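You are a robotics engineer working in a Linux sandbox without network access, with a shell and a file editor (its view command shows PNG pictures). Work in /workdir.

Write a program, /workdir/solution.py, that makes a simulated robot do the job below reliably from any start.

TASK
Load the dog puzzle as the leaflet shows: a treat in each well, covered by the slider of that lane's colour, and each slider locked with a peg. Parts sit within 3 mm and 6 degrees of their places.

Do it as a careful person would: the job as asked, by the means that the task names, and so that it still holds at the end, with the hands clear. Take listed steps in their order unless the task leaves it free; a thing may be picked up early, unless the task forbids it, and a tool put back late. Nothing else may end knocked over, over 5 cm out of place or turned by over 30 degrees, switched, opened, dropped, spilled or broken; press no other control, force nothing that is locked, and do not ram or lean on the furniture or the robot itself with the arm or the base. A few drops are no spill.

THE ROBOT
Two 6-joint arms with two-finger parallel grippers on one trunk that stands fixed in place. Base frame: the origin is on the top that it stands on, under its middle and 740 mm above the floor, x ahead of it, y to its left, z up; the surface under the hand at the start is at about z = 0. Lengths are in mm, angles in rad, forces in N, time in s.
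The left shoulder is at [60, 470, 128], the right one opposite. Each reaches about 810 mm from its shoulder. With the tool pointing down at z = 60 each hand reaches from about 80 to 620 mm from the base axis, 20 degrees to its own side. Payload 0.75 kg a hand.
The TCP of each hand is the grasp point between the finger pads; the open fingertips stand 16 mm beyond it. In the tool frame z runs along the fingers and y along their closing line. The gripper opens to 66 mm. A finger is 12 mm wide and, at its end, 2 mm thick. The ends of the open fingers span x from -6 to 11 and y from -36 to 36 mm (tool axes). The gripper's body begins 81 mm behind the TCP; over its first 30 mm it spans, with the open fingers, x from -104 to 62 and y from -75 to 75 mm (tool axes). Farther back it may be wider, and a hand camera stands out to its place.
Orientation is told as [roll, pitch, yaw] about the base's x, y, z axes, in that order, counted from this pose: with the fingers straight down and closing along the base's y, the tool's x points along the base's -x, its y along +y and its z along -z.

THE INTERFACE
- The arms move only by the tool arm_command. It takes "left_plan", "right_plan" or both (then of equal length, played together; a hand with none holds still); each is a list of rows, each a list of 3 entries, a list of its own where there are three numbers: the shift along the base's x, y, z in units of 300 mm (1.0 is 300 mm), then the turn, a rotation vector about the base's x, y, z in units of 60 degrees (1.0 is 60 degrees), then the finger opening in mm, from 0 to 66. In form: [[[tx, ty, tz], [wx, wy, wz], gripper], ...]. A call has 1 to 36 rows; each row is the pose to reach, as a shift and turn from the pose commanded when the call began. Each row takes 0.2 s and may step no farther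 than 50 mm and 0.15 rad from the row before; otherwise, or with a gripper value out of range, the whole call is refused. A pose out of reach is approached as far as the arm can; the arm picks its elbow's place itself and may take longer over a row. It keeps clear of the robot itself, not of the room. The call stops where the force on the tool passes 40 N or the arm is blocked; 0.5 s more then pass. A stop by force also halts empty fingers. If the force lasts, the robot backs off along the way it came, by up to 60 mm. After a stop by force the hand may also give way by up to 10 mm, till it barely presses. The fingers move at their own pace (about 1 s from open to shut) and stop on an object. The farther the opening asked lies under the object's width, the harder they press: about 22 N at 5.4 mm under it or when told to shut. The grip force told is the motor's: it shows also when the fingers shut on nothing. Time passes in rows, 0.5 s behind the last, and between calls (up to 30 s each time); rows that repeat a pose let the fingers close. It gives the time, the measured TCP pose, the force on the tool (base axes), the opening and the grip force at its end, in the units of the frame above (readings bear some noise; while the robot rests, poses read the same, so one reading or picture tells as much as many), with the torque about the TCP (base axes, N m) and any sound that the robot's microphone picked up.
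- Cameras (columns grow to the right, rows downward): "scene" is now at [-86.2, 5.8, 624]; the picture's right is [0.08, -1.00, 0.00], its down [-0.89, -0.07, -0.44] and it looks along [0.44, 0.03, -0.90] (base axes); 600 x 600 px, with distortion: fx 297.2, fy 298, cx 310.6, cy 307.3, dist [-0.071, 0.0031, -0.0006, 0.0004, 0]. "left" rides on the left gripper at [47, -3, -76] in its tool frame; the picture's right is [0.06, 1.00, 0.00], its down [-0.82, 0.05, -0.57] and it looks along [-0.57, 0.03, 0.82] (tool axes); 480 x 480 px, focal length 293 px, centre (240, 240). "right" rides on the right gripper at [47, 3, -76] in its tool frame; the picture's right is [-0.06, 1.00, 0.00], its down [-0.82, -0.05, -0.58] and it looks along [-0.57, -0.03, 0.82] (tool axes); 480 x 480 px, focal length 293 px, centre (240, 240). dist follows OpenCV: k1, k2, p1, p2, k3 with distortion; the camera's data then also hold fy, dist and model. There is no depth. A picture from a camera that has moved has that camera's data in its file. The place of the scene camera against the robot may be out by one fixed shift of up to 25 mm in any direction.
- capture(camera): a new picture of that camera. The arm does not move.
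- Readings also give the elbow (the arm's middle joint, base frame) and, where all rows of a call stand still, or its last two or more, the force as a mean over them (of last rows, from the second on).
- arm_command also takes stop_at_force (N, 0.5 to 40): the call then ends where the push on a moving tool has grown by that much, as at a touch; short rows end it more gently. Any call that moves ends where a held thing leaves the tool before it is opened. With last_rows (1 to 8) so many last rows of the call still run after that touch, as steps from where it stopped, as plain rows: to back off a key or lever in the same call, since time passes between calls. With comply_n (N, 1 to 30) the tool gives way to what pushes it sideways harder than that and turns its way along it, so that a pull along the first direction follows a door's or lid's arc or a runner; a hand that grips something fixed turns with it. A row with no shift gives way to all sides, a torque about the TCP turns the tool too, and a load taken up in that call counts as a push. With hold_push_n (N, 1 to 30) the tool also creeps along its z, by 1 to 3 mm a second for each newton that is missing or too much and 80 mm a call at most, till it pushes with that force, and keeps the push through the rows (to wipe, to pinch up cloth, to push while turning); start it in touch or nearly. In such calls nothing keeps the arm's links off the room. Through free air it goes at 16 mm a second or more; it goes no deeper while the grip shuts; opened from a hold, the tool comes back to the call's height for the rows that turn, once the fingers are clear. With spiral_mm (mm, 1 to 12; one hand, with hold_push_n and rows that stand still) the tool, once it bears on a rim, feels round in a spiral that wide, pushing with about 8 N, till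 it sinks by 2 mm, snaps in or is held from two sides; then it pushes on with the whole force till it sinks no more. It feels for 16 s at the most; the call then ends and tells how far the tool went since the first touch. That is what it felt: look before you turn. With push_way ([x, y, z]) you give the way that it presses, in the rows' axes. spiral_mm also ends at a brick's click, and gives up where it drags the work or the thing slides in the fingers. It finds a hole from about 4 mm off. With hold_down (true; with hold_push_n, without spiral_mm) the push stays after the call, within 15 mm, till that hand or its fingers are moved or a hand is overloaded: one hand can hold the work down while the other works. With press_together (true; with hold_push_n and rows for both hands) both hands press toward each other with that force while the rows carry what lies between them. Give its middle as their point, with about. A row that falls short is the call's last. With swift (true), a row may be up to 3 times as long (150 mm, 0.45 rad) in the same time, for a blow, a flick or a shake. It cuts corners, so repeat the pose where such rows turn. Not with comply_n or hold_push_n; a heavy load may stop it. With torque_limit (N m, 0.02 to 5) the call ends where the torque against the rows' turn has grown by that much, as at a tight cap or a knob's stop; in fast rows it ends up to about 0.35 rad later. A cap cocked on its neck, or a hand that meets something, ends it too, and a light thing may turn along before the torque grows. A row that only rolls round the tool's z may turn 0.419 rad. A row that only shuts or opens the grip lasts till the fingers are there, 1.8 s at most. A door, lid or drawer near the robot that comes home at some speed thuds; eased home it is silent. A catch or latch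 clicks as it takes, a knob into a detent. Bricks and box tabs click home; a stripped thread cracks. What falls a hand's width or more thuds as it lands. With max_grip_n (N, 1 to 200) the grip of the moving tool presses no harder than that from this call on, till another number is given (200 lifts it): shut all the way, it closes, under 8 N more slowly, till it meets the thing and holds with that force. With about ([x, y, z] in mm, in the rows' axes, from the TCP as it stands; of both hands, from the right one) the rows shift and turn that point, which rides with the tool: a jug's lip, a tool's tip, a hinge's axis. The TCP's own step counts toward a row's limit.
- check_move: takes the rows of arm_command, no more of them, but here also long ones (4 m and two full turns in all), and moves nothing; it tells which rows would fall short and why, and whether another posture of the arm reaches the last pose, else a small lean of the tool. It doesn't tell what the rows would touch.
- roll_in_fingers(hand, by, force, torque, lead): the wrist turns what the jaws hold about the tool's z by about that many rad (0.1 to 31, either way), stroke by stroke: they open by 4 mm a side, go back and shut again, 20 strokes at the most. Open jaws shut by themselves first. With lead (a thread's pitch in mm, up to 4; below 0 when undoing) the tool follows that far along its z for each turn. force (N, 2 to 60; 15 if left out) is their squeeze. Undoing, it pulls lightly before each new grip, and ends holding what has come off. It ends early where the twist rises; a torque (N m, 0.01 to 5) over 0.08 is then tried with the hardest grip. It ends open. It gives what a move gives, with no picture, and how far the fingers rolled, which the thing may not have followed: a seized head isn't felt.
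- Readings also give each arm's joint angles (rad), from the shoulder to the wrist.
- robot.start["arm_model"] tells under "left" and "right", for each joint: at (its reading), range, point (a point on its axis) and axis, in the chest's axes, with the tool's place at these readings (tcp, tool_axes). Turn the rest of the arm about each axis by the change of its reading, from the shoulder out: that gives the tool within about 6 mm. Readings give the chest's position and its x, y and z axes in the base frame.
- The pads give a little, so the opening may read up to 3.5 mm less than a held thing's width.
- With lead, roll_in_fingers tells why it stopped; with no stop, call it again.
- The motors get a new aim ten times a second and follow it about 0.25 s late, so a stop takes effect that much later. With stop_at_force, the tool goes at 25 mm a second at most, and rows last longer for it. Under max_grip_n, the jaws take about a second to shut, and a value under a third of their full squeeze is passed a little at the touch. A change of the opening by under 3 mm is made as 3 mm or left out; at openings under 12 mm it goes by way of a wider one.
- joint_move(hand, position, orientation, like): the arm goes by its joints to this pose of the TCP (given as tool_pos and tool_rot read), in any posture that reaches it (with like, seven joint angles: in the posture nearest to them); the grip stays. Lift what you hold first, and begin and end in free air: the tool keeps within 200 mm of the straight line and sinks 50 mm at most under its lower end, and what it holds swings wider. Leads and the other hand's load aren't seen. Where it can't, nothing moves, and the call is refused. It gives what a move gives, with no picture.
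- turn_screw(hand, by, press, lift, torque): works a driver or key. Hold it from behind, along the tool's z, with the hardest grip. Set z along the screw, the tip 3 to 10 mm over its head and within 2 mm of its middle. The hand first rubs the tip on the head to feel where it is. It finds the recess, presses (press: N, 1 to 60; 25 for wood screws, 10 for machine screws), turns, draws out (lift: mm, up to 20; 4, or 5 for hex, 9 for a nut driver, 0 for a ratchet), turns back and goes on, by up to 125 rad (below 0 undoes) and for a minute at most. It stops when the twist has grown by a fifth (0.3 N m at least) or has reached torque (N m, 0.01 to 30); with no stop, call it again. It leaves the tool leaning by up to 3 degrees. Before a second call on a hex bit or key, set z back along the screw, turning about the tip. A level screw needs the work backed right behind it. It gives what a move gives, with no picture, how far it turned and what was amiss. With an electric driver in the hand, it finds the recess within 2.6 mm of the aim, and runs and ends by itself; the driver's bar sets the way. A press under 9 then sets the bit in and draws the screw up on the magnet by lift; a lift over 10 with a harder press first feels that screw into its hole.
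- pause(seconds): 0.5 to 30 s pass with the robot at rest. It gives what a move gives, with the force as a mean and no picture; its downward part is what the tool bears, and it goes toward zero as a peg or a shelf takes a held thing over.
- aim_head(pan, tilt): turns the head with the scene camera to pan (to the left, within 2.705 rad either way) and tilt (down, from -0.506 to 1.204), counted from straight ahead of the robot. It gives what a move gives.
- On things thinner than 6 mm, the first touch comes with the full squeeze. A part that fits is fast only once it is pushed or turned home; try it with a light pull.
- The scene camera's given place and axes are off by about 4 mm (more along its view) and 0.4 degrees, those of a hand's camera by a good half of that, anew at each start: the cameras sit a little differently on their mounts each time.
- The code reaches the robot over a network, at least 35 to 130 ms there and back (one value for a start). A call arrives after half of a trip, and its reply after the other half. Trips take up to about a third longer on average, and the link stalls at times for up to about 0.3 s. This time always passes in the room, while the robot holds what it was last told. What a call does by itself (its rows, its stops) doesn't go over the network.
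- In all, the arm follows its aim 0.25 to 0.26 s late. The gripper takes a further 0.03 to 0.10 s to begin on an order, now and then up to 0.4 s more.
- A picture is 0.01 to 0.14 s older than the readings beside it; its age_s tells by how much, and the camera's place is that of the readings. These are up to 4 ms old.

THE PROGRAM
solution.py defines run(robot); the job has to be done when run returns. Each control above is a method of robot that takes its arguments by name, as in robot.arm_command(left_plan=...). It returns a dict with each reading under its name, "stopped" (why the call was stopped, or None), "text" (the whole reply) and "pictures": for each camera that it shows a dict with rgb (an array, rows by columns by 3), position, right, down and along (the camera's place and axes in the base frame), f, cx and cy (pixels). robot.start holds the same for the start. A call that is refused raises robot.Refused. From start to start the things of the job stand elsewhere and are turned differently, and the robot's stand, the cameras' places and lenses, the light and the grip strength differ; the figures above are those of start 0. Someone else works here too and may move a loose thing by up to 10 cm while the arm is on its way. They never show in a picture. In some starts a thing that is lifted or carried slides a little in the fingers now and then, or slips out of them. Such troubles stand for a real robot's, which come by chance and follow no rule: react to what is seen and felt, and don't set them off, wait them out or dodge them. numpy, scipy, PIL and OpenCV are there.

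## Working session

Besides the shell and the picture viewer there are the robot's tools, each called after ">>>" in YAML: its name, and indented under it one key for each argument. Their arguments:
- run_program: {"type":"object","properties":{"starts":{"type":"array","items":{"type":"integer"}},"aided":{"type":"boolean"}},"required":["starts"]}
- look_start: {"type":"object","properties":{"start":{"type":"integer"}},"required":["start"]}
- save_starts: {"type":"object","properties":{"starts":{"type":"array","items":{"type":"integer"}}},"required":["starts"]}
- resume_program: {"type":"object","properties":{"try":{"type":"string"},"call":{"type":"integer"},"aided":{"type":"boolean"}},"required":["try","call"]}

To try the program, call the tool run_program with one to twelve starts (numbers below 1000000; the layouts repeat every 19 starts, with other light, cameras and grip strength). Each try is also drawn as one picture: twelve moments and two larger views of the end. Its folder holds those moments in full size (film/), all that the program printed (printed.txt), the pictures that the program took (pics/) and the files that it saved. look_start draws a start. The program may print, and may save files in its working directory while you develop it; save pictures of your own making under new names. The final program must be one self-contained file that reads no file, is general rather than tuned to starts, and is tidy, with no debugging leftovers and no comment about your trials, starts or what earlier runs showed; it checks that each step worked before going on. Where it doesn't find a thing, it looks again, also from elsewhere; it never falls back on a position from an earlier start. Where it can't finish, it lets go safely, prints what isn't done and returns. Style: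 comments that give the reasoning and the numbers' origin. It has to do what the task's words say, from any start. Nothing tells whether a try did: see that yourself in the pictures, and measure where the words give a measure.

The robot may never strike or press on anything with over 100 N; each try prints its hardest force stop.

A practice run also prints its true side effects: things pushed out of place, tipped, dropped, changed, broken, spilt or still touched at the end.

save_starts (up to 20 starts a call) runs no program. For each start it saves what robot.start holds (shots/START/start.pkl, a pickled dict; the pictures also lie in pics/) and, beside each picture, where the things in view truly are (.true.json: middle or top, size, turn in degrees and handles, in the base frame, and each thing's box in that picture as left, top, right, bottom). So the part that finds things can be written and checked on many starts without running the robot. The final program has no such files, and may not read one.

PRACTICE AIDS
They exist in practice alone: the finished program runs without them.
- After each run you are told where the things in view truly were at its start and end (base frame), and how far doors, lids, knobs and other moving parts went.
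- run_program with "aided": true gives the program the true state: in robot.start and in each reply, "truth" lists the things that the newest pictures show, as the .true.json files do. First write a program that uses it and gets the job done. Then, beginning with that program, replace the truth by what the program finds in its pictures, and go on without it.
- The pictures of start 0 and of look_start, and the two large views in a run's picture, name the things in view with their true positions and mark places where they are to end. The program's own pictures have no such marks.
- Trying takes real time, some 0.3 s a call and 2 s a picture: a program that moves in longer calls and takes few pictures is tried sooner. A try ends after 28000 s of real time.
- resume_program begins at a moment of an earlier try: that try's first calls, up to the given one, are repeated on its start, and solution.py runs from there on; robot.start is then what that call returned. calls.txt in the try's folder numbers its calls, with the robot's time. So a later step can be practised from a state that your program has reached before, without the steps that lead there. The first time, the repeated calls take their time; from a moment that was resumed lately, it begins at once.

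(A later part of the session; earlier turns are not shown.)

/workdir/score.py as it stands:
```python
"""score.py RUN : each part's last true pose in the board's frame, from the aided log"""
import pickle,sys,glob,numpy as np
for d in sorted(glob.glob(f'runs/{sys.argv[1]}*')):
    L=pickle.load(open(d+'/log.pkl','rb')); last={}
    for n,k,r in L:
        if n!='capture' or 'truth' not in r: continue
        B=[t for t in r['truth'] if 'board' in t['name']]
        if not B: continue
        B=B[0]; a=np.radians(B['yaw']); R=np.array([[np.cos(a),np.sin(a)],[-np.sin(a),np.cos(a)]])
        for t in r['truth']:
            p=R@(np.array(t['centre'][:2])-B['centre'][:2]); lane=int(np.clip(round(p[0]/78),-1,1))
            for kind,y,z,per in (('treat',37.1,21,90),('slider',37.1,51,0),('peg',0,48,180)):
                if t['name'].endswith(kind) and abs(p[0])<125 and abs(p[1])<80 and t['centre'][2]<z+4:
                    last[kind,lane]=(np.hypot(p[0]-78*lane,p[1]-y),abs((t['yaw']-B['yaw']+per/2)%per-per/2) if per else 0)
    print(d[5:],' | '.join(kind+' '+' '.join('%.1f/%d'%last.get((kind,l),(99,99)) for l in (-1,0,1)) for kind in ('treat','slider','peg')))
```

```bash
cd /workdir && ls && wc -l src/*.py && python3 score.py 017 2>&1 | tail -40
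```

```text
__pycache__
an1.pkl
an1.py
an2.py
an3.py
an4.py
an5.py
an6.py
ba.pkl
ba1.py
ba2.py
ba3.py
build.sh
cache
chk.py
cr.py
cr2.py
cr3.py
cr4.py
cr5.py
ct.py
ct2.py
ct3.py
devlib.py
devwrap.py
ds.py
e1.py
e2.py
e3.py
e4.py
e5.py
ed.py
heldstat.py
mont.py
moves010.pkl
mv.py
pick_pics.py
pics
plot.py
reach.py
replay.py
runs
score.py
shares.py
shares2.py
shots
slid.py
solution.py
src
src_013
start0
t1.py
t10.py
t11.py
t12.py
t13.py
t14.py
t15.py
t16.py
t17.py
t2.py
t3.py
t4.py
t5.py
t6.py
t7.py
t8.py
t9.py
tr.py
tst.py
tst2.py
tst3.py
v
vdev.py
yw.py
z1.py
z2.py
z3.py
z4.py
  128 src/a_geometry.py
  349 src/b_vision.py
  144 src/c_find.py
  180 src/d_arm.py
   63 src/e_calibration.py
  137 src/f_plan.py
  473 src/g_job.py
 1474 total
017_start10010 treat 1.0/0 0.9/0 0.6/0 | slider 1.3/0 1.9/0 2.1/0 | peg 0.2/0 0.0/0 1.4/1
017_start3003 treat 0.4/1 0.3/0 1.4/0 | slider 1.8/0 1.6/0 1.4/0 | peg 1.1/0 1.0/0 0.3/0
017_start8008 treat 1.3/2 0.6/1 0.9/0 | slider 1.3/0 1.2/0 1.8/0 | peg 0.8/1 1.0/0 0.8/0
```

```bash
cd /workdir && cat src/g_job.py
```

```text
# --------------------------------------------------------------------------
# The job
# --------------------------------------------------------------------------
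TRAVEL_Z = 95.0         # for the lowest point of hand and load: the pegs stand 84 high
AWKWARD = 2.2           # a plan that costs more is weighed against a hand-over
ATTEMPTS = 6            # for each part; a hand-over takes two
NEAR_ENOUGH = (2.5, deg(5))                 # the task's 3 mm and 6 degrees, less the error of measuring
HEAD_AIMS = ((0.0, 1.1), (0.45, 1.0), (-0.45, 1.0))         # pan and tilt; the first shows the whole work place
LOOKOUTS = ((380, 110), (130, 130), (130, 380), (380, 380))  # x and |y| for a search with the hands
UNDER_LIPS = LIP_Y - np.sqrt(DISC_R ** 2 - LIP_GAP ** 2)     # y from which on the lips hold a slider down


class Load:
    """A part in a hand: where it was taken from, and its pose in the tool frame."""

    def __init__(self, arm, part, source, held):
        self.arm, self.part, self.source, self.held = arm, part, source, held


class Job:
    def __init__(self, robot):
        self.robot = robot
        self.arms = [Arm(robot, side) for side in ("left", "right")]
        self.head_aim = None
        self.scene_shift = np.zeros(3)      # true place of the scene camera less the told one
        self.board = self.leaflet = self.block = None
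        self.empty = None                   # a view of the empty board, and the board's pose in it
        self.loaded = []                    # the parts that are in their places
        self.astray = set()                 # kinds of which a part was let go or lost, and not seen in its place
        self.resting = None                 # where the part in work was last put down
        self.load = None

    # ---- looking

    def survey(self, head_aim=HEAD_AIMS[0]):
        """A picture from the head, with the arms out of the way; brings the big things up to date."""
        for arm in self.arms:
            arm.park()
        if head_aim != self.head_aim:
            self.robot.aim_head(pan=head_aim[0], tilt=head_aim[1])
            self.head_aim = head_aim
        picture = self.robot.capture(camera="scene")["pictures"]["scene"]
        view = View(picture, frame(self.scene_shift) @ camera_pose(picture))
        for board in spot_board(view):      # the hands measure it better, unless it has been moved
            if self.board is None or np.abs(at(board, BOARD_MARKS) - at(self.board, BOARD_MARKS)).max() > 6:
                self.board = board
        self.leaflet = next(iter(spot_leaflet(view)), self.leaflet)
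        self.block = next(iter(spot_block(self.table_part(view, with_block=True))), self.block)
        return view

    def table_part(self, view, with_block=False):
        """The view without the big things, whose colours could pass for a part's."""
        view = copy.copy(view)
        for body, pose in ((BOARD_BODY, self.board), (LEAFLET_BODY, self.leaflet),
                           (BLOCK_BODY, None if with_block else self.block)):
            if pose is not None:
                view.blocked = view.blocked | view.covered([body], pose, 2)
        return view

    def look_from(self, arm, point, roll, distance):
        """A picture from the hand, with this point a little off its middle, clear of the fingers."""
        goal = arm.hanging(point, roll)
        goal[:3, 3] = point - goal[:3, :3] @ at(arm.mount, (0, -0.1 * distance, distance))
        arm.travel(arm.leant_into_reach(goal, point), 130)
        return arm.look()

    def other_views(self):
        """For what the usual view misses: the head turned aside, then the hands, which see behind things."""
        for head_aim in HEAD_AIMS[1:]:
            yield self.survey(head_aim)
        for arm, (x, y) in itertools.product(self.arms, LOOKOUTS):
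            self.make_way_for(arm)
            yield self.look_from(arm, np.array([x, np.copysign(y, arm.shoulder[1]), 0]), 0, 330)

    def make_way_for(self, arm):
        for other in set(self.arms) - {arm}:
            other.park()

    def calibrate(self):
        """Find the board, and from four views of it with each hand, that arm's errors."""
        self.board = None
        for head_aim in HEAD_AIMS:
            if self.board is None:
                self.survey(head_aim)
        if self.board is None:
            raise Setback("the board is not in sight")
        seen_from_head, board, sightings = self.board, self.board, []
        for arm in self.arms:
            arm.zero_errors, mounts = np.zeros(6), []
            for roll, distance in ((0, 260), (0.9, 220), (-0.9, 220), (0, 190)):
                view = self.look_from(arm, np.r_[board[:2, 3], FLOOR_Z], roll, distance)
                seen = inverse(view.pose) @ sight_board_roughly(view, board, 0.03 if mounts else 0.1)
                mounts.append(measure_mount(arm, view))
                arm.mount = agreed_mount(mounts)
                sightings.append((arm, arm.joints, seen))
                errors, board, misfit = solve_zero_errors(self.arms, sightings, seen_from_head)
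                for each in self.arms:
                    each.zero_errors = errors[each]
            arm.park()
            print(' calibration', arm.side, 'misfit %.2f' % misfit)
            if misfit > 1.2:                # four times what good views leave
                raise Setback("the views of the board disagree")
        self.board = board
        self.scene_shift = self.scene_shift + (board - seen_from_head)[:3, 3]
        self.empty = self.survey(), self.board

    def sight_board(self, view, others, search):
        """The board as this view shows it, so that what is measured in the same view relates to it exactly."""
        mask = np.zeros_like(view.blocked)
        for part, pose in [(part, self.board @ part.stations[-1]) for part in self.loaded] + others:
            mask |= view.covered(part.shape.bodies, pose, 3)
        eye = at(inverse(self.board), view.pose[:3, 3])
        board, share = fit(view, BOARD, self.board, (4, 4, 1, 0.005, 0.005, 0.02), search, mask=mask,
                           pivot=(*eye[:2], FLOOR_Z))
        if share < 0.45:
            raise Setback("the board is not where it was")
        self.board = upright(*board[:2, 3], 0, yaw_of(board))
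        return board

    def ground(self, pose):
        """Height of the board's top under a pose; 0 beside the board."""
        return float(BOARD.height(at(inverse(self.board), pose[:3, 3])))

    def sight_part(self, view, part, guess, search, spins=(0,)):
        """The exact pose of a part that stands near the guess, and the share of its outline that shows."""
        shape, slack, sunk_to = part.shape, np.array(part.slack), 0.0
        if isinstance(part, Peg):
            sunk_to = 0.0 if self.ground(guess) else BLOCK_H + 2
        elif self.ground(guess):            # it has fallen there, and may lie tipped on a rail
            shape, slack = part.held_shape, slack + (0, 0, 3, 0.08, 0.08, 0)
        return max((fit(view, Seated(shape, self.board, sunk_to), guess @ spin, slack, search, pivot=part.grip_point)
                    for spin in turns(spins)), key=lambda found: found[1])

    def sight_load(self, view):
        """Measure the held part anew.  A slide is believed only on good evidence, as shadows have edges too."""
        load, arm, part = self.load, self.load.arm, self.load.part
        if not part.fills(arm.opening):
            raise Setback(f"the {part.kind} is no longer between the fingers")
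        view = view.unblocked() if isinstance(part, Peg) else view      # the fingers hide nothing of a peg
        for freedom, search, least in ((0.3, 0, 0.6), (1.0, 14, 0.75), (4.0, 30, 0.75)):
            pose, share = fit(view, part.held_shape, arm.pose @ load.held, freedom * np.array(part.slip), search,
                              arm.pose[:3, :3], pivot=part.grip_point)
            seen = inverse(arm.pose) @ pose
            print('   held', part.kind, '%.2f %.2f' % (share, freedom), at(seen, part.grip_point) - at(load.held, part.grip_point), np.degrees(rot_vector(seen[:3, :3] @ load.held[:3, :3].T)))
            if share > least:
                load.held = inverse(arm.pose) @ pose
                return

    def sight_seated(self, arm, part):
        """The pose (board frame) of a part at or near its place; None if there is none."""
        view = arm.look()
        board = self.sight_board(view, [], 12)
        pose, share = max((fit(view, Seated(part.seated_shape, board), board @ part.stations[-1] @ stray, part.play,
                               8, board[:3, :3], pivot=part.grip_point) for stray in part.strays),
                          key=lambda found: found[1])
        seen = inverse(board) @ pose
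        print('   check', part.kind, 'in the', part.lane, 'lane share %.2f' % share, (seen - part.stations[-1])[:3, 3], np.degrees(rot_vector(seen[:3, :3])))
        return inverse(self.sight_board(view, [(part, pose)], 0)) @ pose if share > 0.5 else None

    # ---- fetching

    def free_holes(self, but=None):
        taken = [part.lane for part in self.loaded if isinstance(part, Peg)] + [but]
        return [self.board @ Peg(lane).stations[0] for lane in LANES if lane not in taken]

    def spot(self, part, view):
        """Rough poses at which the view may show a loose part of this kind, the likeliest first."""
        if isinstance(part, Peg):           # in their stand the pegs' heads lie across it
            slots = [self.block @ upright(x, 0, BLOCK_PEG_Z, np.pi / 2) for x in BLOCK_SLOTS if self.block is not None]
            return spot_pegs(view, slots + self.free_holes())[:2]
        if isinstance(part, Slider):
            return (spot_sliders(self.table_part(view), part.lane, 0.0)
                    + list(filter(self.ground, spot_sliders(view, part.lane, FLOOR_Z))))
        return spot_treats(self.table_part(view))

    def guesses(self, part, view):
        if self.resting is not None:
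            yield self.resting
        yield from self.spot(part, view)
        if isinstance(part, Treat):         # on the wood, a treat shows only as a change
            for guess in spot_on_board(view, self.board, *self.empty):
                yield raised(guess, max(self.ground(guess) - FLOOR_Z, 0))
        for view in self.other_views():
            yield from self.spot(part, view)

    def hover(self, part, pose, options):
        """Bring the hand that reaches it best over a part at this pose.  Gives its plan."""
        plan = plan_carry(self.arms, part, pose, options, [pose], options, self.leaflet)
        if plan.arm is not None:
            self.make_way_for(plan.arm)
            plan.arm.order = part.gape
            over = pose @ plan.pick_turn @ plan.hold
            plan.arm.travel(raised(over, max(TRAVEL_Z + FINGERTIP - over[2, 3], 45)), TRAVEL_Z + FINGERTIP)
        return plan

    def locate(self, part, view):
        """The exact pose of a loose part, measured from above; a guess counts only if that bears it out."""
        misses = []
        for guess in self.guesses(part, view):
            if all(gap(guess, miss) > 8 for miss in misses):
                arm = self.hover(part, guess, part.pick_turns).arm
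                if arm is not None:
                    spins = (0, 30, 60) if isinstance(part, Treat) else (0,)
                    pose, share = self.sight_part(arm.look(), part, guess, 26, spins)
                    print('   close', part.kind, 'share %.2f' % share, guess[:3, 3], pose[:3, 3])
                    if share > 0.6:
                        return pose
                misses.append(guess)
        raise Missing(f"no {part.kind} stands upright within sight and reach")

    def resting_place(self, part, view):
        """A place that both arms reach, for one to leave the part there for the other."""
        if isinstance(part, Peg):
            places = self.free_holes(but=part.lane)
        else:
            places = [upright(x, y, 0) for x, y in bare_places(view, DISC_R + 20) if np.hypot(x, y) > 150]
        return min(places, default=None,
                   key=lambda place: max(np.linalg.norm(place[:3, 3] - arm.shoulder) for arm in self.arms))

    def plan(self, part, source, rest):
        """The part's next leg: to its place if that can be done well, else to the resting place, which is given too."""
        stations = [self.board @ station for station in part.stations]
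        direct = plan_carry(self.arms, part, source, part.pick_turns, stations, part.put_turns, self.leaflet)
        if direct.cost > AWKWARD and rest is not None and gap(source, rest) > 30:
            first = plan_carry(self.arms, part, source, part.pick_turns, [rest], part.pick_turns, self.leaflet)
            second = plan_carry(self.arms, part, rest, part.pick_turns, stations, part.put_turns, self.leaflet)
            if first.cost + second.cost + 1 < direct.cost:
                return first, rest
        if direct.arm is None:
            raise Setback(f"no arm can bring the {part.kind} to its place")
        return direct, None

    def pick(self, part, source, plan):
        """Grip the part and lift it clear."""
        arm, hold, source = plan.arm, plan.hold, source @ plan.pick_turn
        self.make_way_for(arm)
        arm.order = part.gape
        arm.travel(raised(source @ hold, HOVER), TRAVEL_Z + FINGERTIP)
        for _ in range(2):                  # the second look is with the fingers round it, often in their shadow
            pose, share = self.sight_part(arm.look(), part, source, 8)
            if share < 0.3:
                raise Setback(f"the {part.kind} is no longer there")
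            source = pose if share > 0.7 else source
            arm.settle(source @ hold, 1.0, step=12)
        arm.grip(0, part.force)
        if not part.fills(arm.opening):
            raise Setback(f"the fingers closed to {arm.opening} mm on the {part.kind}")
        held = inverse(arm.pose) @ source
        if not isinstance(part, Slider):    # the fingers have turned it square to themselves
            axes = held[:3, :3]
            side = np.argmax(np.abs(axes[1]))
            twist = rot(np.cross(axes[:, side] * np.sign(axes[1, side]), (0, 1, 0)))
            held = frame(at(held, part.grip_point), twist @ axes) @ frame(-np.array(part.grip_point))
        held[1, 3] -= at(held, part.grip_point)[1]          # and centred it
        self.load, self.resting = Load(arm, part, source, held), None
        arm.move(raised(arm.pose, HOVER), step=6)
        self.sight_load(arm.look())

    # ---- placing

    def aim(self, station):
        """Bring the load just over a station (board frame).  Gives the station's pose as last seen."""
        load, arm, part, board = self.load, self.load.arm, self.load.part, self.board
        for z in (TRAVEL_Z - 20, part.clear):
            goal = raised(board @ station, z - station[2, 3]) @ inverse(load.held)
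            if z > part.clear:
                arm.travel(goal, TRAVEL_Z + load.held[2, 3])
            else:
                arm.settle(goal, 1.0, load.held[:3, 3], step=12)
            view = arm.look()
            self.sight_load(view)
            board = self.sight_board(view, [(part, arm.pose @ load.held)], 16 if z > part.clear else 4)
        return board @ station

    def lower(self, seat, drop):
        """Let the load down from this high over its seat; True if it went in rather than bearing on a rim.

        The force readings drown in friction, but the soft arm shows a touch by staying
        behind its goal.  In free air it stays up to 4 mm behind; short steps keep the push light.
        """
        arm, part, held = self.load.arm, self.load.part, self.load.held
        arm.settle(raised(seat, drop) @ inverse(held), 0.7, held[:3, 3], step=6)
        for height in np.linspace(drop, 0, int(np.ceil(drop / 7)) + 1)[1:]:
            goal = raised(seat, height) @ inverse(held)
            arm.move(goal, step=2)
            if arm.pose[2, 3] - goal[2, 3] > 3:
                arm.move(goal, step=2)      # mere friction gives way to a second order
            print('   lower', part.kind, 'short %.1f' % (arm.pose[2, 3] - goal[2, 3]), 'tip', at(inverse(seat) @ arm.pose, held[:3, 3]))
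            if arm.pose[2, 3] - goal[2, 3] > 4.5:
                return False
        return True

    def place(self, station):
        """Set the load into a station (board frame), and give that pose.  A miss is tried again a little aside."""
        for x, y in ((0, 0), (0, 0), (1.3, 0), (-1.3, 0), (0, 1.3), (0, -1.3)):
            seat = self.aim(frame((x, y, 0)) @ station)
            if self.lower(seat, self.load.part.clear - 1.5 - station[2, 3]):
                return seat
        raise Setback(f"the {self.load.part.kind} would not go in")

    def let_go(self, spare):
        load, self.load = self.load, None
        load.arm.grip(load.part.width + spare)

    def set_down(self, pose):
        """Leave the load standing at this pose, to be fetched again.  Let go 3 mm over it, nothing is pressed."""
        arm, part, held = self.load.arm, self.load.part, self.load.held
        if isinstance(part, Peg) and self.ground(pose):
            self.place(inverse(self.board) @ pose)
        else:
            arm.travel(raised(pose, 30) @ inverse(held), TRAVEL_Z + held[2, 3])
            self.lower(raised(pose, 3), 19)
        self.let_go(12)
        self.resting = pose
        arm.rise(HOVER + 10)

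    def slide_home(self, arm, part):
        """Push the slider to its lane's end with the rear one of the open fingers that stand round its knob.

        Free of the grip, the disc lies flat and follows the lane.  It is pushed in stages, lest
        a disc that catches on a lip take the board along.
        """
        lead, expected = 2.0, np.inf        # the arm gives by about 2 mm under the push
        for _ in range(7):
            pose = self.sight_seated(arm, part)
            if pose is None:
                raise Setback("the slider does not lie flat in its lane")
            short = (part.stations[-1] - pose)[1, 3]
            if short > expected + 6:
                raise Setback("the slider has caught in its lane")
            along, axes = self.board[:3, 1], arm.pose[:3, :3]
            across = axes[:, 1] * np.sign(axes[:, 1] @ along)
            if short < 1.0:
                arm.move(frame(2 * UP - 4 * across) @ arm.pose, step=4)
                return
            stage = min(short, 28.0) if pose[1, 3] < UNDER_LIPS else short
            expected = short - stage
            lead += 1.5 * (expected == 0)
            # Held 5 mm higher than for gripping, the fingertips pass over the disc and the lips.
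            knob = at(self.board @ pose, part.grip_point) + 5 * UP + (stage + lead) * along
            arm.move(frame(knob + across * (arm.opening / 2 - KNOB_R) - axes @ part.pad, axes), step=6)
        raise Setback("the slider does not reach its lane's end")

    def deliver(self, turn):
        """Put the load into its place, turned this way, and lift the hand clear."""
        load, arm, part = self.load, self.load.arm, self.load.part
        seat = self.place(part.stations[0] @ turn)
        self.astray.add(part.kind)
        if isinstance(part, Treat):         # the well does not centre it: it stays where it is let go
            arm.settle(seat @ inverse(load.held), 0.6, load.held[:3, 3], step=4)
            self.let_go(2.5)
        elif isinstance(part, Slider):      # with its low edge at the rail, the high one drops in clear of the other
            arm.move(frame((part.ASIDE + 2) * unit(seat[:3, 2] * (1, 1, 0))) @ seat @ inverse(load.held), step=2)
            self.let_go(10)
            arm.rise(2)
            self.slide_home(arm, part)
        else:
            self.let_go(12)
        arm.rise(HOVER + 10)

    # ---- the whole

    def accept(self, arm, part):
        """Look from above whether the part is in its place; if it is only near, note it as resting there."""
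        pose = self.sight_seated(arm, part)
        if pose is None:
            return False
        distance, angle = part.error(pose)
        if isinstance(part, Slider):        # the rails hold it to 1.2 mm, closer than can be measured across them
            distance = abs((part.stations[-1] - pose)[1, 3])
        if distance > NEAR_ENOUGH[0] or angle > NEAR_ENOUGH[1]:
            if not isinstance(part, Treat):
                self.resting = self.board @ pose
                return False
            print(f"The {part.name} lies {distance:.1f} mm and {np.degrees(angle):.0f} degrees off its place; "
                  "the fingers cannot reach it down there.")
        self.loaded.append(part)
        return True

    def inspect(self, part):
        """Whether the part is in its place after all, or for a slider, can be pushed there."""
        home = self.board @ part.stations[-1]
        plan = self.hover(part, home, part.push_turns if isinstance(part, Slider) else part.pick_turns)
        if plan.arm is None:
            raise Setback(f"no arm reaches the place of the {part.kind}")
        self.resting, resting = None, self.resting
        if self.accept(plan.arm, part):
            return True
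        if isinstance(part, Slider) and self.resting is not None:
            if at(inverse(self.board), self.resting[:3, 3])[1] > UNDER_LIPS + 2:
                around, self.resting = raised(self.resting, 5) @ plan.pick_turn @ plan.hold, None
                plan.arm.order = part.width + 10
                plan.arm.travel(around, TRAVEL_Z + FINGERTIP)
                self.slide_home(plan.arm, part)
                plan.arm.rise(HOVER + 10)
                return self.accept(plan.arm, part)
        self.resting = resting if self.resting is None else self.resting
        return False

    def work_on(self, part):
        """Take the part one leg on its way: to its place, or to where the other arm can take over."""
        view = self.survey()
        if part.kind in self.astray and self.inspect(part):
            return
        source = self.locate(part, view)
        plan, rest = self.plan(part, source, self.resting_place(part, view))
        print(' ' + part.name, plan.arm.side, 'cost %.1f' % plan.cost, source[:3, 3], 'rest', None if rest is None else rest[:3, 3])
        self.pick(part, source, plan)
        if rest is not None:
            self.set_down(rest @ plan.put_turn)
            return
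        astray = set(self.astray)
        self.deliver(plan.put_turn)
        if not self.accept(plan.arm, part):
            raise Setback(f"the {part.kind} is not in its place")
        self.astray = astray

    def empty_hands(self):
        """After a setback: a load goes back to where it was taken from, and anything else is let go."""
        for _ in range(2):
            with contextlib.suppress(Setback):
                if self.load is not None:
                    self.load.arm.grip(0, self.load.part.force)     # fingers that have lost it now shut
                    if self.load.part.fills(self.load.arm.opening):
                        self.set_down(self.load.source)
        if self.load is not None:
            self.astray.add(self.load.part.kind)
            self.load = None
        for arm in self.arms:
            if arm.order == 0:
                with contextlib.suppress(Setback):
                    arm.grip(min(arm.opening + 8, OPEN))

    def persist(self, name, step, done):
        """Repeat a step till it is done.  A thing that two whole searches have missed is given up."""
        searches = 0
        for _ in range(ATTEMPTS):
            if done() or searches == 2:
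                break
            try:
                step()
            except Setback as setback:
                print(f"{name}: {setback}")
                searches += isinstance(setback, Missing)
                self.empty_hands()
        return done()

    def fill(self, part):
        self.resting = None
        self.persist(part.name, lambda: self.work_on(part), lambda: part in self.loaded)

    def run(self):
        lanes = {lane: [kind(lane) for kind in (Treat, Slider, Peg)] for lane in LANES}
        if self.persist("calibration", self.calibrate, lambda: self.empty is not None):
            # The lane farthest from the left arm comes first, which keeps a near hole free for a hand-over.
            order = sorted(LANES, key=lambda lane: at(self.board, (LANES[lane], 0, 0))[1])
            for step, lane in itertools.product(range(3), order):
                if all(part in self.loaded for part in lanes[lane][:step]):
                    self.fill(lanes[lane][step])
            # A peg that still stands in its hole also bears out that its slider is home.
            self.astray.add(Peg.kind)
            for part in [part for part in self.loaded if isinstance(part, Peg)][:-1]:
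                self.loaded.remove(part)
                self.fill(part)
        for arm in self.arms:
            with contextlib.suppress(Setback):
                arm.park()
        undone = [part.name for parts in lanes.values() for part in parts if part not in self.loaded]
        print("Not in place: " + ", ".join(undone) if undone else "The puzzle is loaded.")


def run(robot):
    Job(robot).run()
```

```bash
cd /workdir && cat src/a_geometry.py src/b_vision.py
```

```text
"""Load the dog puzzle as its leaflet shows: treats, then sliders, then pegs.

The parts fit with about 1 mm of play, while the arms' readings are off by
millimetres and degrees.  So everything is measured with the hand cameras, by
fitting the outline of a known shape to the picture.  The board doubles as the
calibration target for the joints' zero errors.

Lengths are in mm, angles in rad.  A pose is a 4 x 4 matrix, in the base frame
unless its name or comment says otherwise.
"""
import collections
import contextlib
import copy
import itertools

import cv2
import numpy as np
from scipy.optimize import least_squares
from scipy.spatial.transform import Rotation

# --------------------------------------------------------------------------
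# The things, as measured in close pictures
# --------------------------------------------------------------------------
# Board frame: origin under its middle, x across the lanes from red to blue,
# y along the lanes from the paw prints to the wells.
BOARD_X, BOARD_Y = 125.0, 80.0              # half sizes
LANES = {"red": -78.0, "yellow": 0.0, "blue": 78.0}
FLOOR_Z, RAIL_Z, LIP_Z = 34.3, 41.5, 48.0   # lane floor, rails between lanes, lips
LANE_HALF, LIP_GAP = 29.1, 20.9             # half widths of a lane and between its lips
FRONT_Y, LIP_Y, BACK_Y = -72.0, 10.1, 66.1  # lane's near end, start of the lips, far end
WELL_Y, WELL_R, WELL_Z = 37.1, 16.8, 12.0   # WELL_Z is its bottom
HOLE_Y, HOLE_R, HOLE_Z = 0.1, 7.3, 12.0
# A paw print is five ellipses: x, y, half axes.
PAW = [(0, -52.2, 11.0, 9.0), (6.26, -31.2, 4.8, 6.5), (-6.26, -31.2, 4.8, 6.5),
       (16.37, -40.4, 4.4, 5.6), (-16.37, -40.4, 4.4, 5.6)]

# Each part's frame has its origin in the middle of its underside.
TREAT_SIZE, DISH_Z = 17.0, 4.0              # a cube; it rests this high in the dish
DISC_R, DISC_H, KNOB_R, SLIDER_H = 27.9, 6.0, 9.0, 33.0
SHAFT_R, BALL_R, BALL_X, BALL_Z = 6.95, 7.95, 6.0, 64.0    # the peg: a shaft under two balls
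BLOCK_X, BLOCK_Y, BLOCK_H = 95.0, 25.0, 22.0             # the pegs' stand: half sizes, height
BLOCK_SLOTS, BLOCK_PEG_Z = (-65.0, 0.0, 65.0), 5.0
# The leaflet leans back from its foot, where its origin is: depth, half width, height.
LEAFLET_X, LEAFLET_Y, LEAFLET_H = 135.0, 210.0, 265.0

FINGERTIP = 16.0                            # beyond the TCP
TOOL_DOWN = np.diag([-1.0, 1.0, -1.0])      # the tool's axes at zero roll, pitch and yaw
UP = np.array([0.0, 0.0, 1.0])
deg = np.radians


# --------------------------------------------------------------------------
# Poses
# --------------------------------------------------------------------------
def rot_y(a):
    c, s = np.cos(a), np.sin(a)
    return np.array([[c, 0, s], [0, 1, 0], [-s, 0, c]])


def rot_z(a):
    c, s = np.cos(a), np.sin(a)
    return np.array([[c, -s, 0], [s, c, 0], [0, 0, 1]])


def rot(vector):
    return Rotation.from_rotvec(vector).as_matrix()


def rot_vector(matrix):
    return Rotation.from_matrix(matrix).as_rotvec()


def frame(place=(0, 0, 0), axes=np.eye(3)):
    pose = np.eye(4)
    pose[:3, :3], pose[:3, 3] = axes, place
    return pose


def upright(x, y, z, yaw=0.0):
    return frame((x, y, z), rot_z(yaw))


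def inverse(pose):
    return frame(-pose[:3, :3].T @ pose[:3, 3], pose[:3, :3].T)


def at(pose, points):
    """Points given in the pose's frame, in the frame that the pose is given in."""
    return np.asarray(points, float) @ pose[:3, :3].T + pose[:3, 3]


def raised(pose, height):
    return frame((0, 0, height)) @ pose


def yaw_of(pose):
    return np.arctan2(pose[1, 0], pose[0, 0])


def tilt_of(pose):
    return np.arccos(np.clip(pose[2, 2], -1, 1))


def gap(pose, other):
    """Level distance between the origins of two poses."""
    return np.linalg.norm((pose - other)[:2, 3])


def wrap(angle, period=2 * np.pi):
    return (angle + period / 2) % period - period / 2


def unit(vectors):
    return vectors / np.maximum(np.linalg.norm(vectors, axis=-1, keepdims=True), 1e-12)


def between(first, second, share):
    turn = rot_vector(second[:3, :3] @ first[:3, :3].T)
    return frame(first[:3, 3] + share * (second - first)[:3, 3], rot(share * turn) @ first[:3, :3])


def steps_between(first, second, length, angle):
    """How many steps of at most this length and angle lead from one pose to the other."""
    turn = np.linalg.norm(rot_vector(second[:3, :3] @ first[:3, :3].T))
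    shift = np.linalg.norm((second - first)[:3, 3])
    return max(1, int(np.ceil(max(shift / length, turn / angle))))


# --------------------------------------------------------------------------
# Pictures
# --------------------------------------------------------------------------
# Colours are compared as logarithms, so that shadows and exposure drop out.
# These weights on log (R, G, B) fall when a line leaves the named surface;
# of two sets, either may, as the ground behind can be lighter or darker.
CONTRAST = {name: np.resize(weights, (2, 3)) for name, weights in {
    "red": (0.8, -0.5, -0.3), "yellow": (0.4, 0.4, -0.8), "blue": (-0.6, -0.1, 0.7),
    "wood": (1.6, -1.2, -0.4), "dark": (-0.33, -0.33, -0.33), "light": (0.4, 0.4, 0.4),
    "finger": (-0.1, -0.8, -0.1), "liver": (0.7, -1.0, -0.15), "bone": ((-0.3, 0, 1.1), (1.5, -1.2, 0)),
    "any": ((0.4, 0.4, 0.4), (-0.33, -0.33, -0.33))}.items()}
TABLE_CHROMA = np.array([-0.17, -0.22])     # log R/G and log B/G of the green top


def sample(image, pixels):
    """Bilinear values of an image at an (n, m, 2) array of pixels."""
    pixels = pixels.astype(np.float32)
    return cv2.remap(image, pixels[..., 0], pixels[..., 1], cv2.INTER_LINEAR,
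                     borderMode=cv2.BORDER_REPLICATE)


def hull_of(pixels):
    return cv2.convexHull(np.clip(pixels, -5000, 5000).astype(np.float32), returnPoints=False)[:, 0]


def camera_pose(picture):
    axes = np.column_stack([picture["right"], picture["down"], picture["along"]])
    return frame(picture["position"], Rotation.from_matrix(axes).as_matrix())


class View:
    """A picture with the pose of its camera and a mask of what blocks the sight."""

    def __init__(self, picture, pose):
        self.rgb = cv2.GaussianBlur(np.asarray(picture["rgb"], np.float32), (0, 0), 0.7)
        self.log = np.log(self.rgb + 10)    # the 10 keeps the grain of black pixels small
        self.pose = pose
        self.focal = np.array([picture["f"], picture.get("fy", picture["f"])])
        self.centre = np.array([picture["cx"], picture["cy"]]) - 0.5
        self.dist = np.asarray(picture.get("dist", np.zeros(5)), float)
        self.blocked = np.zeros(self.rgb.shape[:2], np.uint8)

    def unblocked(self):
        view = copy.copy(self)
        view.blocked = np.zeros_like(self.blocked)
        return view

    def project(self, points):
        local = (np.asarray(points, float) - self.pose[:3, 3]) @ self.pose[:3, :3]
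        xy = np.clip(local[..., :2] / np.maximum(local[..., 2:], 1.0), -2, 2)
        x, y = xy[..., 0], xy[..., 1]
        k1, k2, p1, p2, k3 = self.dist
        rr = x * x + y * y
        radial = 1 + rr * (k1 + rr * (k2 + rr * k3))
        bent = np.stack([x * radial + 2 * p1 * x * y + p2 * (rr + 2 * x * x),
                         y * radial + p1 * (rr + 2 * y * y) + 2 * p2 * x * y], -1)
        return bent * self.focal + self.centre

    def covered(self, bodies, pose, margin):
        """Mask of the pixels that these convex bodies cover, and a margin round them."""
        mask = np.zeros_like(self.blocked)
        for body in bodies:
            pixels = self.project(at(pose, body))
            cv2.fillConvexPoly(mask, np.rint(pixels[hull_of(pixels)]).astype(np.int32), 1)
        return cv2.dilate(mask, np.ones((2 * margin + 1,) * 2, np.uint8))

    def shows(self, pixels, mask=None):
        mask = self.blocked if mask is None else mask | self.blocked
        size = np.array(mask.shape[::-1])
        index = np.clip(np.rint(pixels).astype(int), 0, size - 1)
        inside = np.all((pixels > 3) & (pixels < size - 4), axis=-1)
        return inside & (mask[index[..., 1], index[..., 0]] == 0)


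# --------------------------------------------------------------------------
# Shapes.  outline(view, pose) gives points on the visible edges (base frame),
# the edges' outward normals in the picture and the contrast to be expected.
# --------------------------------------------------------------------------
def ring(radius, z):
    angles = np.arange(48) * 2 * np.pi / 48
    return np.column_stack([radius * np.cos(angles), radius * np.sin(angles), np.full(48, z)])


def ball(middle, radius):
    return np.vstack([ring(radius * np.cos(a), radius * np.sin(a))
                      for a in np.linspace(-1.5, 1.5, 17)]) + middle


def rod(radius, low, high, bevel):
    return np.vstack([ring(radius - bevel, low), ring(radius, low + bevel),
                      ring(radius, high - bevel), ring(radius - bevel, high)])


class Solid:
    """A part of one colour, made of convex bodies (clouds of surface points)."""

    def __init__(self, colour, bodies, lit_below=np.inf):
        self.colour, self.bodies, self.lit_below = colour, bodies, lit_below

    def outline(self, view, pose):
        clouds = [at(pose, body) for body in self.bodies]
        images = [view.project(cloud) for cloud in clouds]
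        hulls = [hull_of(image) for image in images]
        points, normals = [], []
        for k, (cloud, image, hull) in enumerate(zip(clouds, images, hulls)):
            loop = np.r_[hull, hull[0]]
            sides = np.diff(image[loop], axis=0)
            way = np.r_[0, np.cumsum(np.linalg.norm(sides, axis=1))]
            marks = np.linspace(0, way[-1], int(np.clip(way[-1] / 3, 16, 140)), endpoint=False)
            side = np.searchsorted(way, marks, side="right") - 1
            here = np.column_stack([np.interp(marks, way, cloud[loop, i]) for i in range(3)])
            pixels = view.project(here)
            normal = unit(sides[side][:, ::-1] * [1, -1])
            normal *= np.sign(np.sum(normal * (pixels - image.mean(0)), axis=1))[:, None]
            free = at(inverse(pose), here)[:, 2] < self.lit_below
            for j in set(range(len(hulls))) - {k}:
                polygon = images[j][hulls[j]].astype(np.float32)
                free &= [cv2.pointPolygonTest(polygon, tuple(p), True) < -1.5 for p in pixels]
            points.append(here[free])
            normals.append(normal[free])
        points = np.vstack(points)
        return points, np.vstack(normals), np.tile(CONTRAST[self.colour], (len(points), 1, 1))


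class Edges:
    """A shape given by sample points on its sharp edges."""

    def __init__(self):
        self.rows = []

    def line(self, start, end, outward, contrast, count, drop=0.0):
        """Where the face under the edge is in sight, its foot, `drop` lower, is the edge seen."""
        start, end = np.array(start, float), np.array(end, float)
        for share in np.linspace(0.12, 0.88, count):
            self.rows.append(np.r_[start + share * (end - start), unit(end - start), outward,
                                   drop, CONTRAST[contrast].flat])

    def ellipse(self, x, y, z, a, b, contrast, count):
        for angle in np.arange(count) * 2 * np.pi / count:
            c, s = np.cos(angle), np.sin(angle)
            self.rows.append(np.r_[x + a * c, y + b * s, z, unit(np.array([-a * s, b * c, 0])),
                                   c, s, 0, 0, CONTRAST[contrast].flat])

    def in_sight(self, points, eye):
        return np.ones(len(points), bool)

    def outline(self, view, pose):
        points, tangents, outward, drop, contrast = np.split(np.array(self.rows), [3, 6, 9, 10], axis=1)
        eye = at(inverse(pose), view.pose[:3, 3])
        facing = np.sum((eye - points) * outward, axis=1, keepdims=True) > 0
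        points = points - facing * drop * UP
        pixels = view.project(at(pose, points))
        along = view.project(at(pose, points + 0.1 * tangents)) - pixels
        away = view.project(at(pose, points + 0.1 * outward)) - pixels
        normals = unit(along[:, ::-1] * [1, -1])
        normals *= np.sign(np.sum(normals * away, axis=1))[:, None]
        seen = self.in_sight(points, eye)
        return at(pose, points[seen]), normals[seen], contrast[seen].reshape(-1, 2, 3)


class Board(Edges):
    def __init__(self):
        super().__init__()
        for colour, x in LANES.items():
            for dx, y, a, b in PAW:
                self.ellipse(x + dx, y, FLOOR_Z, a, b, colour, 8 if dx else 14)
            self.ellipse(x, HOLE_Y, FLOOR_Z, HOLE_R, HOLE_R, "dark", 16)
            self.ellipse(x, WELL_Y, FLOOR_Z, WELL_R, WELL_R, "dark", 20)
            self.line((x - LANE_HALF, FRONT_Y, RAIL_Z), (x + LANE_HALF, FRONT_Y, RAIL_Z), (0, 1, 0), "light", 7)
            for s in (-1, 1):
                rail, edge = x + s * LANE_HALF, x + s * LIP_GAP
                end = x + s * 39 if s * x <= 0 else s * BOARD_X     # to the lip's middle or the board's end
                self.line((rail, FRONT_Y, RAIL_Z), (rail, LIP_Y - 6, RAIL_Z), (-s, 0, 0), "light", 9)
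                # The gap under a lip is a blur of shadow; a foot inside the board leaves that side out.
                self.line((edge, LIP_Y, LIP_Z), (edge, BACK_Y, LIP_Z), (-s, 0, 0), "dark", 7, LIP_Z)
                self.line((edge, LIP_Y, LIP_Z), (end, LIP_Y, LIP_Z), (0, -1, 0), "dark", 5, 5.5)
                self.line((edge, BACK_Y, LIP_Z), (end, BACK_Y, LIP_Z), (0, 1, 0), "dark", 5)
        for y, z in ((BOARD_Y, LIP_Z), (-BOARD_Y, RAIL_Z)):
            self.line((-BOARD_X - 30, y, z), (BOARD_X + 30, y, z), (0, np.sign(y), 0), "wood", 26, z)
        for s in (-1, 1):
            x = s * BOARD_X
            self.line((x, -BOARD_Y, RAIL_Z), (x, LIP_Y, RAIL_Z), (s, 0, 0), "wood", 10, RAIL_Z)
            self.line((x, LIP_Y, LIP_Z), (x, BOARD_Y, LIP_Z), (s, 0, 0), "wood", 8, LIP_Z)

    @staticmethod
    def height(points):
        """Height of the board's top over these places (board frame); 0 beside it."""
        x, y = points[..., 0], points[..., 1]
        across = np.min([np.abs(x - lane) for lane in LANES.values()], axis=0)
        top = np.where((across > LANE_HALF) | (y < FRONT_Y), RAIL_Z, FLOOR_Z)
        top = np.where(np.hypot(across, y - WELL_Y) < WELL_R, WELL_Z, top)
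        top = np.where((y > BACK_Y) | ((y > LIP_Y) & (across > LIP_GAP)), LIP_Z, top)
        return np.where((np.abs(x) < BOARD_X) & (np.abs(y) < BOARD_Y), top, 0.0)

    def in_sight(self, points, eye):
        rays = (eye - points) / np.maximum(eye[2] - points[:, 2:], 1.0)
        on_the_way = points + np.arange(2.0, LIP_Z - WELL_Z, 2.0)[:, None, None] * rays
        return np.all(on_the_way[..., 2] > self.height(on_the_way) - 0.5, axis=0)


def finger_corners(side, opening):
    """Corners of one finger's outline as its camera sees it, in the tool frame:
    the tip's far and near corner, and points up the far and the near edge."""
    y = opening / 2
    return np.array([(-1.3, y, FINGERTIP), (9.0, y, FINGERTIP),
                     (-18.1, y + 4.6, -30.0), (14.2, y + 11.5, -10.0)]) * [1, side, 1]


class Fingers(Edges):
    def __init__(self, opening):
        super().__init__()
        self.bodies = []
        for side in (-1, 1):
            far, near, up_far, up_near = finger_corners(side, opening)
            self.line(far, up_far, (0, -side, 0), "finger", 20)
            self.line(far, near, (0, -side, 0), "finger", 8)
            self.line(near, up_near, (0.3, 0, 1), "finger", 20)
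            # Above its pointed end the finger widens into a carriage that fills that side.
            top, elbow = far + 1.7 * (up_far - far), near + 1.9 * (up_near - near)
            wide = [0, side * 80.0, 0]
            self.bodies += [np.array([far, near, elbow, top]), np.array([elbow, top, top + wide, elbow + wide])]


class TreatTop(Edges):
    """In a well, a treat's sides are as black as the bottom; only its top face shows."""

    def __init__(self):
        super().__init__()
        half, z = TREAT_SIZE / 2 - 0.7, TREAT_SIZE - 1     # halfway round its rounded edges
        for turn in map(rot_z, np.arange(4) * np.pi / 2):
            self.line(turn @ (half, -half, z), turn @ (half, half, z), turn[:, 0], "light", 9)


def box(half_x, half_y, low, high):
    return np.array(list(itertools.product((-half_x, half_x), (-half_y, half_y), (low, high))))


BOARD = Board()
BOARD_BODY, BLOCK_BODY = box(BOARD_X, BOARD_Y, 0, LIP_Z), box(BLOCK_X, BLOCK_Y, 0, BLOCK_H)
LEAFLET_BODY = np.array([(x, y, z) for x, z in ((0, 0), (LEAFLET_X, 0), (LEAFLET_X, LEAFLET_H))
                         for y in (-LEAFLET_Y, LEAFLET_Y)])
CORNER = 3.3                                # rounding of the treat's edges
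TREAT = Solid("liver", [np.vstack([
    ball(np.array(signs) * (TREAT_SIZE / 2 - CORNER) + UP * TREAT_SIZE / 2, CORNER)[::3]
    for signs in itertools.product((-1, 1), repeat=3)])])
TREAT_ON_WOOD = Solid("any", TREAT.bodies)  # brown on brown, it differs only in brightness
SLIDERS = {colour: Solid(colour, [rod(DISC_R, 0, DISC_H, 1.0), rod(KNOB_R - 1, DISC_H, SLIDER_H - 3, 0),
                                  rod(KNOB_R, SLIDER_H - 6, SLIDER_H, 1.0)]) for colour in LANES}
PEG = Solid("bone", [ball((-BALL_X, 0, BALL_Z), BALL_R), ball((BALL_X, 0, BALL_Z), BALL_R),
                     rod(SHAFT_R, 0, BALL_Z, 2.2)])
HELD_PEG = Solid("bone", PEG.bodies, lit_below=BALL_Z - 4)     # its head is in the fingers' shadow


class Seated:
    """A part of which only so much shows as the board, or the pegs' stand, leaves in sight."""

    def __init__(self, shape, board, sunk_to=0.0):
        self.shape, self.to_board, self.sunk_to = shape, inverse(board), sunk_to

    def outline(self, view, pose):
        points, normals, contrast = self.shape.outline(view, pose)
        seen = BOARD.in_sight(at(self.to_board, points), at(self.to_board, view.pose[:3, 3]))
        seen &= points[:, 2] > self.sunk_to - 2
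        return points[seen], normals[seen], contrast[seen]


# --------------------------------------------------------------------------
# Fitting a shape to a picture
# --------------------------------------------------------------------------
EDGE_STEP, EDGE_FULL = 0.1, 0.35            # falls of log colour: the least that counts, and a clear one
EDGE_SIGMA = 0.8                            # px; wider than the scatter, as neighbours err alike
SHAPE_ERROR = 0.5                           # mm that a shape may be off; from afar, one px


def best_shift(view, pixels, normals, contrast, reach):
    """The shift in the picture, up to `reach` px, that lays the outline on most edges."""
    pick = np.unique(np.linspace(0, len(pixels) - 1, 240).astype(int))
    pixels, normals, contrast = pixels[pick], normals[pick], contrast[pick]
    steps = np.arange(-(reach // 2), reach // 2 + 1) * 2.0
    shifts = np.array(list(itertools.product(steps, steps)))
    moved = pixels + shifts[:, None]
    fall = sample(view.log, moved - 2.5 * normals) - sample(view.log, moved + 2.5 * normals)
    score = np.clip(np.einsum("snc,nkc->ksn", fall, contrast).max(axis=0), -EDGE_FULL / 2, EDGE_FULL).sum(axis=1)
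    return shifts[np.argmax(score)]


def find_edges(view, pixels, normals, contrast, reach):
    """For each outline point: how far along its normal the edge lies, and whether there is one."""
    offsets = np.arange(-reach - 3, reach + 3.1, 0.5)
    line = pixels[:, None] + normals[:, None] * offsets[:, None]
    level = np.einsum("nsc,nkc->kns", sample(view.log, line), contrast)
    fall = (level[..., :-6] - level[..., 6:]).max(axis=0)[:, 3:-3]
    nearness = np.exp(-0.5 * (offsets[6:-6] / reach) ** 2)
    index = np.argmax(fall * nearness, axis=1)
    rows = np.arange(len(pixels))
    found = fall[rows, index] > EDGE_STEP
    # The logarithm draws an edge toward its darker side, so its exact place is
    # taken from the plain colours: the middle of their change across it.
    colours = sample(view.rgb, line)[rows[:, None], index[:, None] + np.arange(13)]
    change = np.diff(colours, axis=1)
    slope = np.maximum(np.sum(change * (colours[:, -2] - colours[:, 1])[:, None], axis=2), 0)
    weight = np.maximum(slope - 0.4 * slope.max(axis=1, keepdims=True), 0) + 1e-9
    fine = weight @ (np.arange(12) * 0.5 - 2.75) / weight.sum(axis=1)
    return offsets[index + 6] + fine, found


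def fit(view, shape, guess, sigma, search=0, axes=np.eye(3), mask=None, pivot=(0, 0, 0)):
    """The pose near `guess` at which the shape's outline lies on the picture's edges.

    sigma tells how far the guess may be off: three shifts along and three turns
    about `axes`, the turns about `pivot` (shape's frame).  search is how many px
    the outline may be off.  Gives the pose and the share of the visible outline
    that found its edge, which is 0 where too little is in sight.
    """
    middle, sigma = at(guess, pivot), np.array(sigma, float)

    def moved(twist):
        turn = rot(axes @ twist[3:])
        return frame(middle + axes @ twist[:3] - turn @ middle, turn) @ guess

    twist, share = np.zeros(6), 0.0
    for reach in (6, 5, 4, 3, 2, 2):
        pose = moved(twist)
        points, normals, contrast = shape.outline(view, pose)
        pixels = view.project(points)
        seen = view.shows(pixels, mask)
        if seen.sum() < 12:
            return guess, 0.0
        points, normals, contrast, pixels = points[seen], normals[seen], contrast[seen], pixels[seen]
        shift = best_shift(view, pixels, normals, contrast, search) if search else np.zeros(2)
        search = 0
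        offsets, found = find_edges(view, pixels + shift, normals, contrast, reach)
        offsets += normals @ shift
        local = at(inverse(pose), points)
        slopes = np.column_stack([
            np.sum((view.project(at(moved(twist + step), local)) - pixels) * normals, axis=1) / 1e-3
            for step in np.diag(sigma) * 1e-3])
        step, left = np.zeros(6), offsets - normals @ shift
        for _ in range(5):                  # least squares that lets outliers go (Cauchy weights)
            weight = found / (1 + (left / (reach / 3)) ** 2) / EDGE_SIGMA ** 2
            step = np.linalg.solve((slopes.T * weight) @ slopes + np.eye(6),
                                   (slopes.T * weight) @ offsets - twist / sigma)
            left = offsets - slopes @ step
        twist = twist + step * sigma
        allowed = np.maximum(SHAPE_ERROR * view.focal[0] / np.linalg.norm(points - view.pose[:3, 3], axis=1), 1.0)
        share = np.mean(found & (np.abs(left) < allowed))
    return moved(twist), share
```

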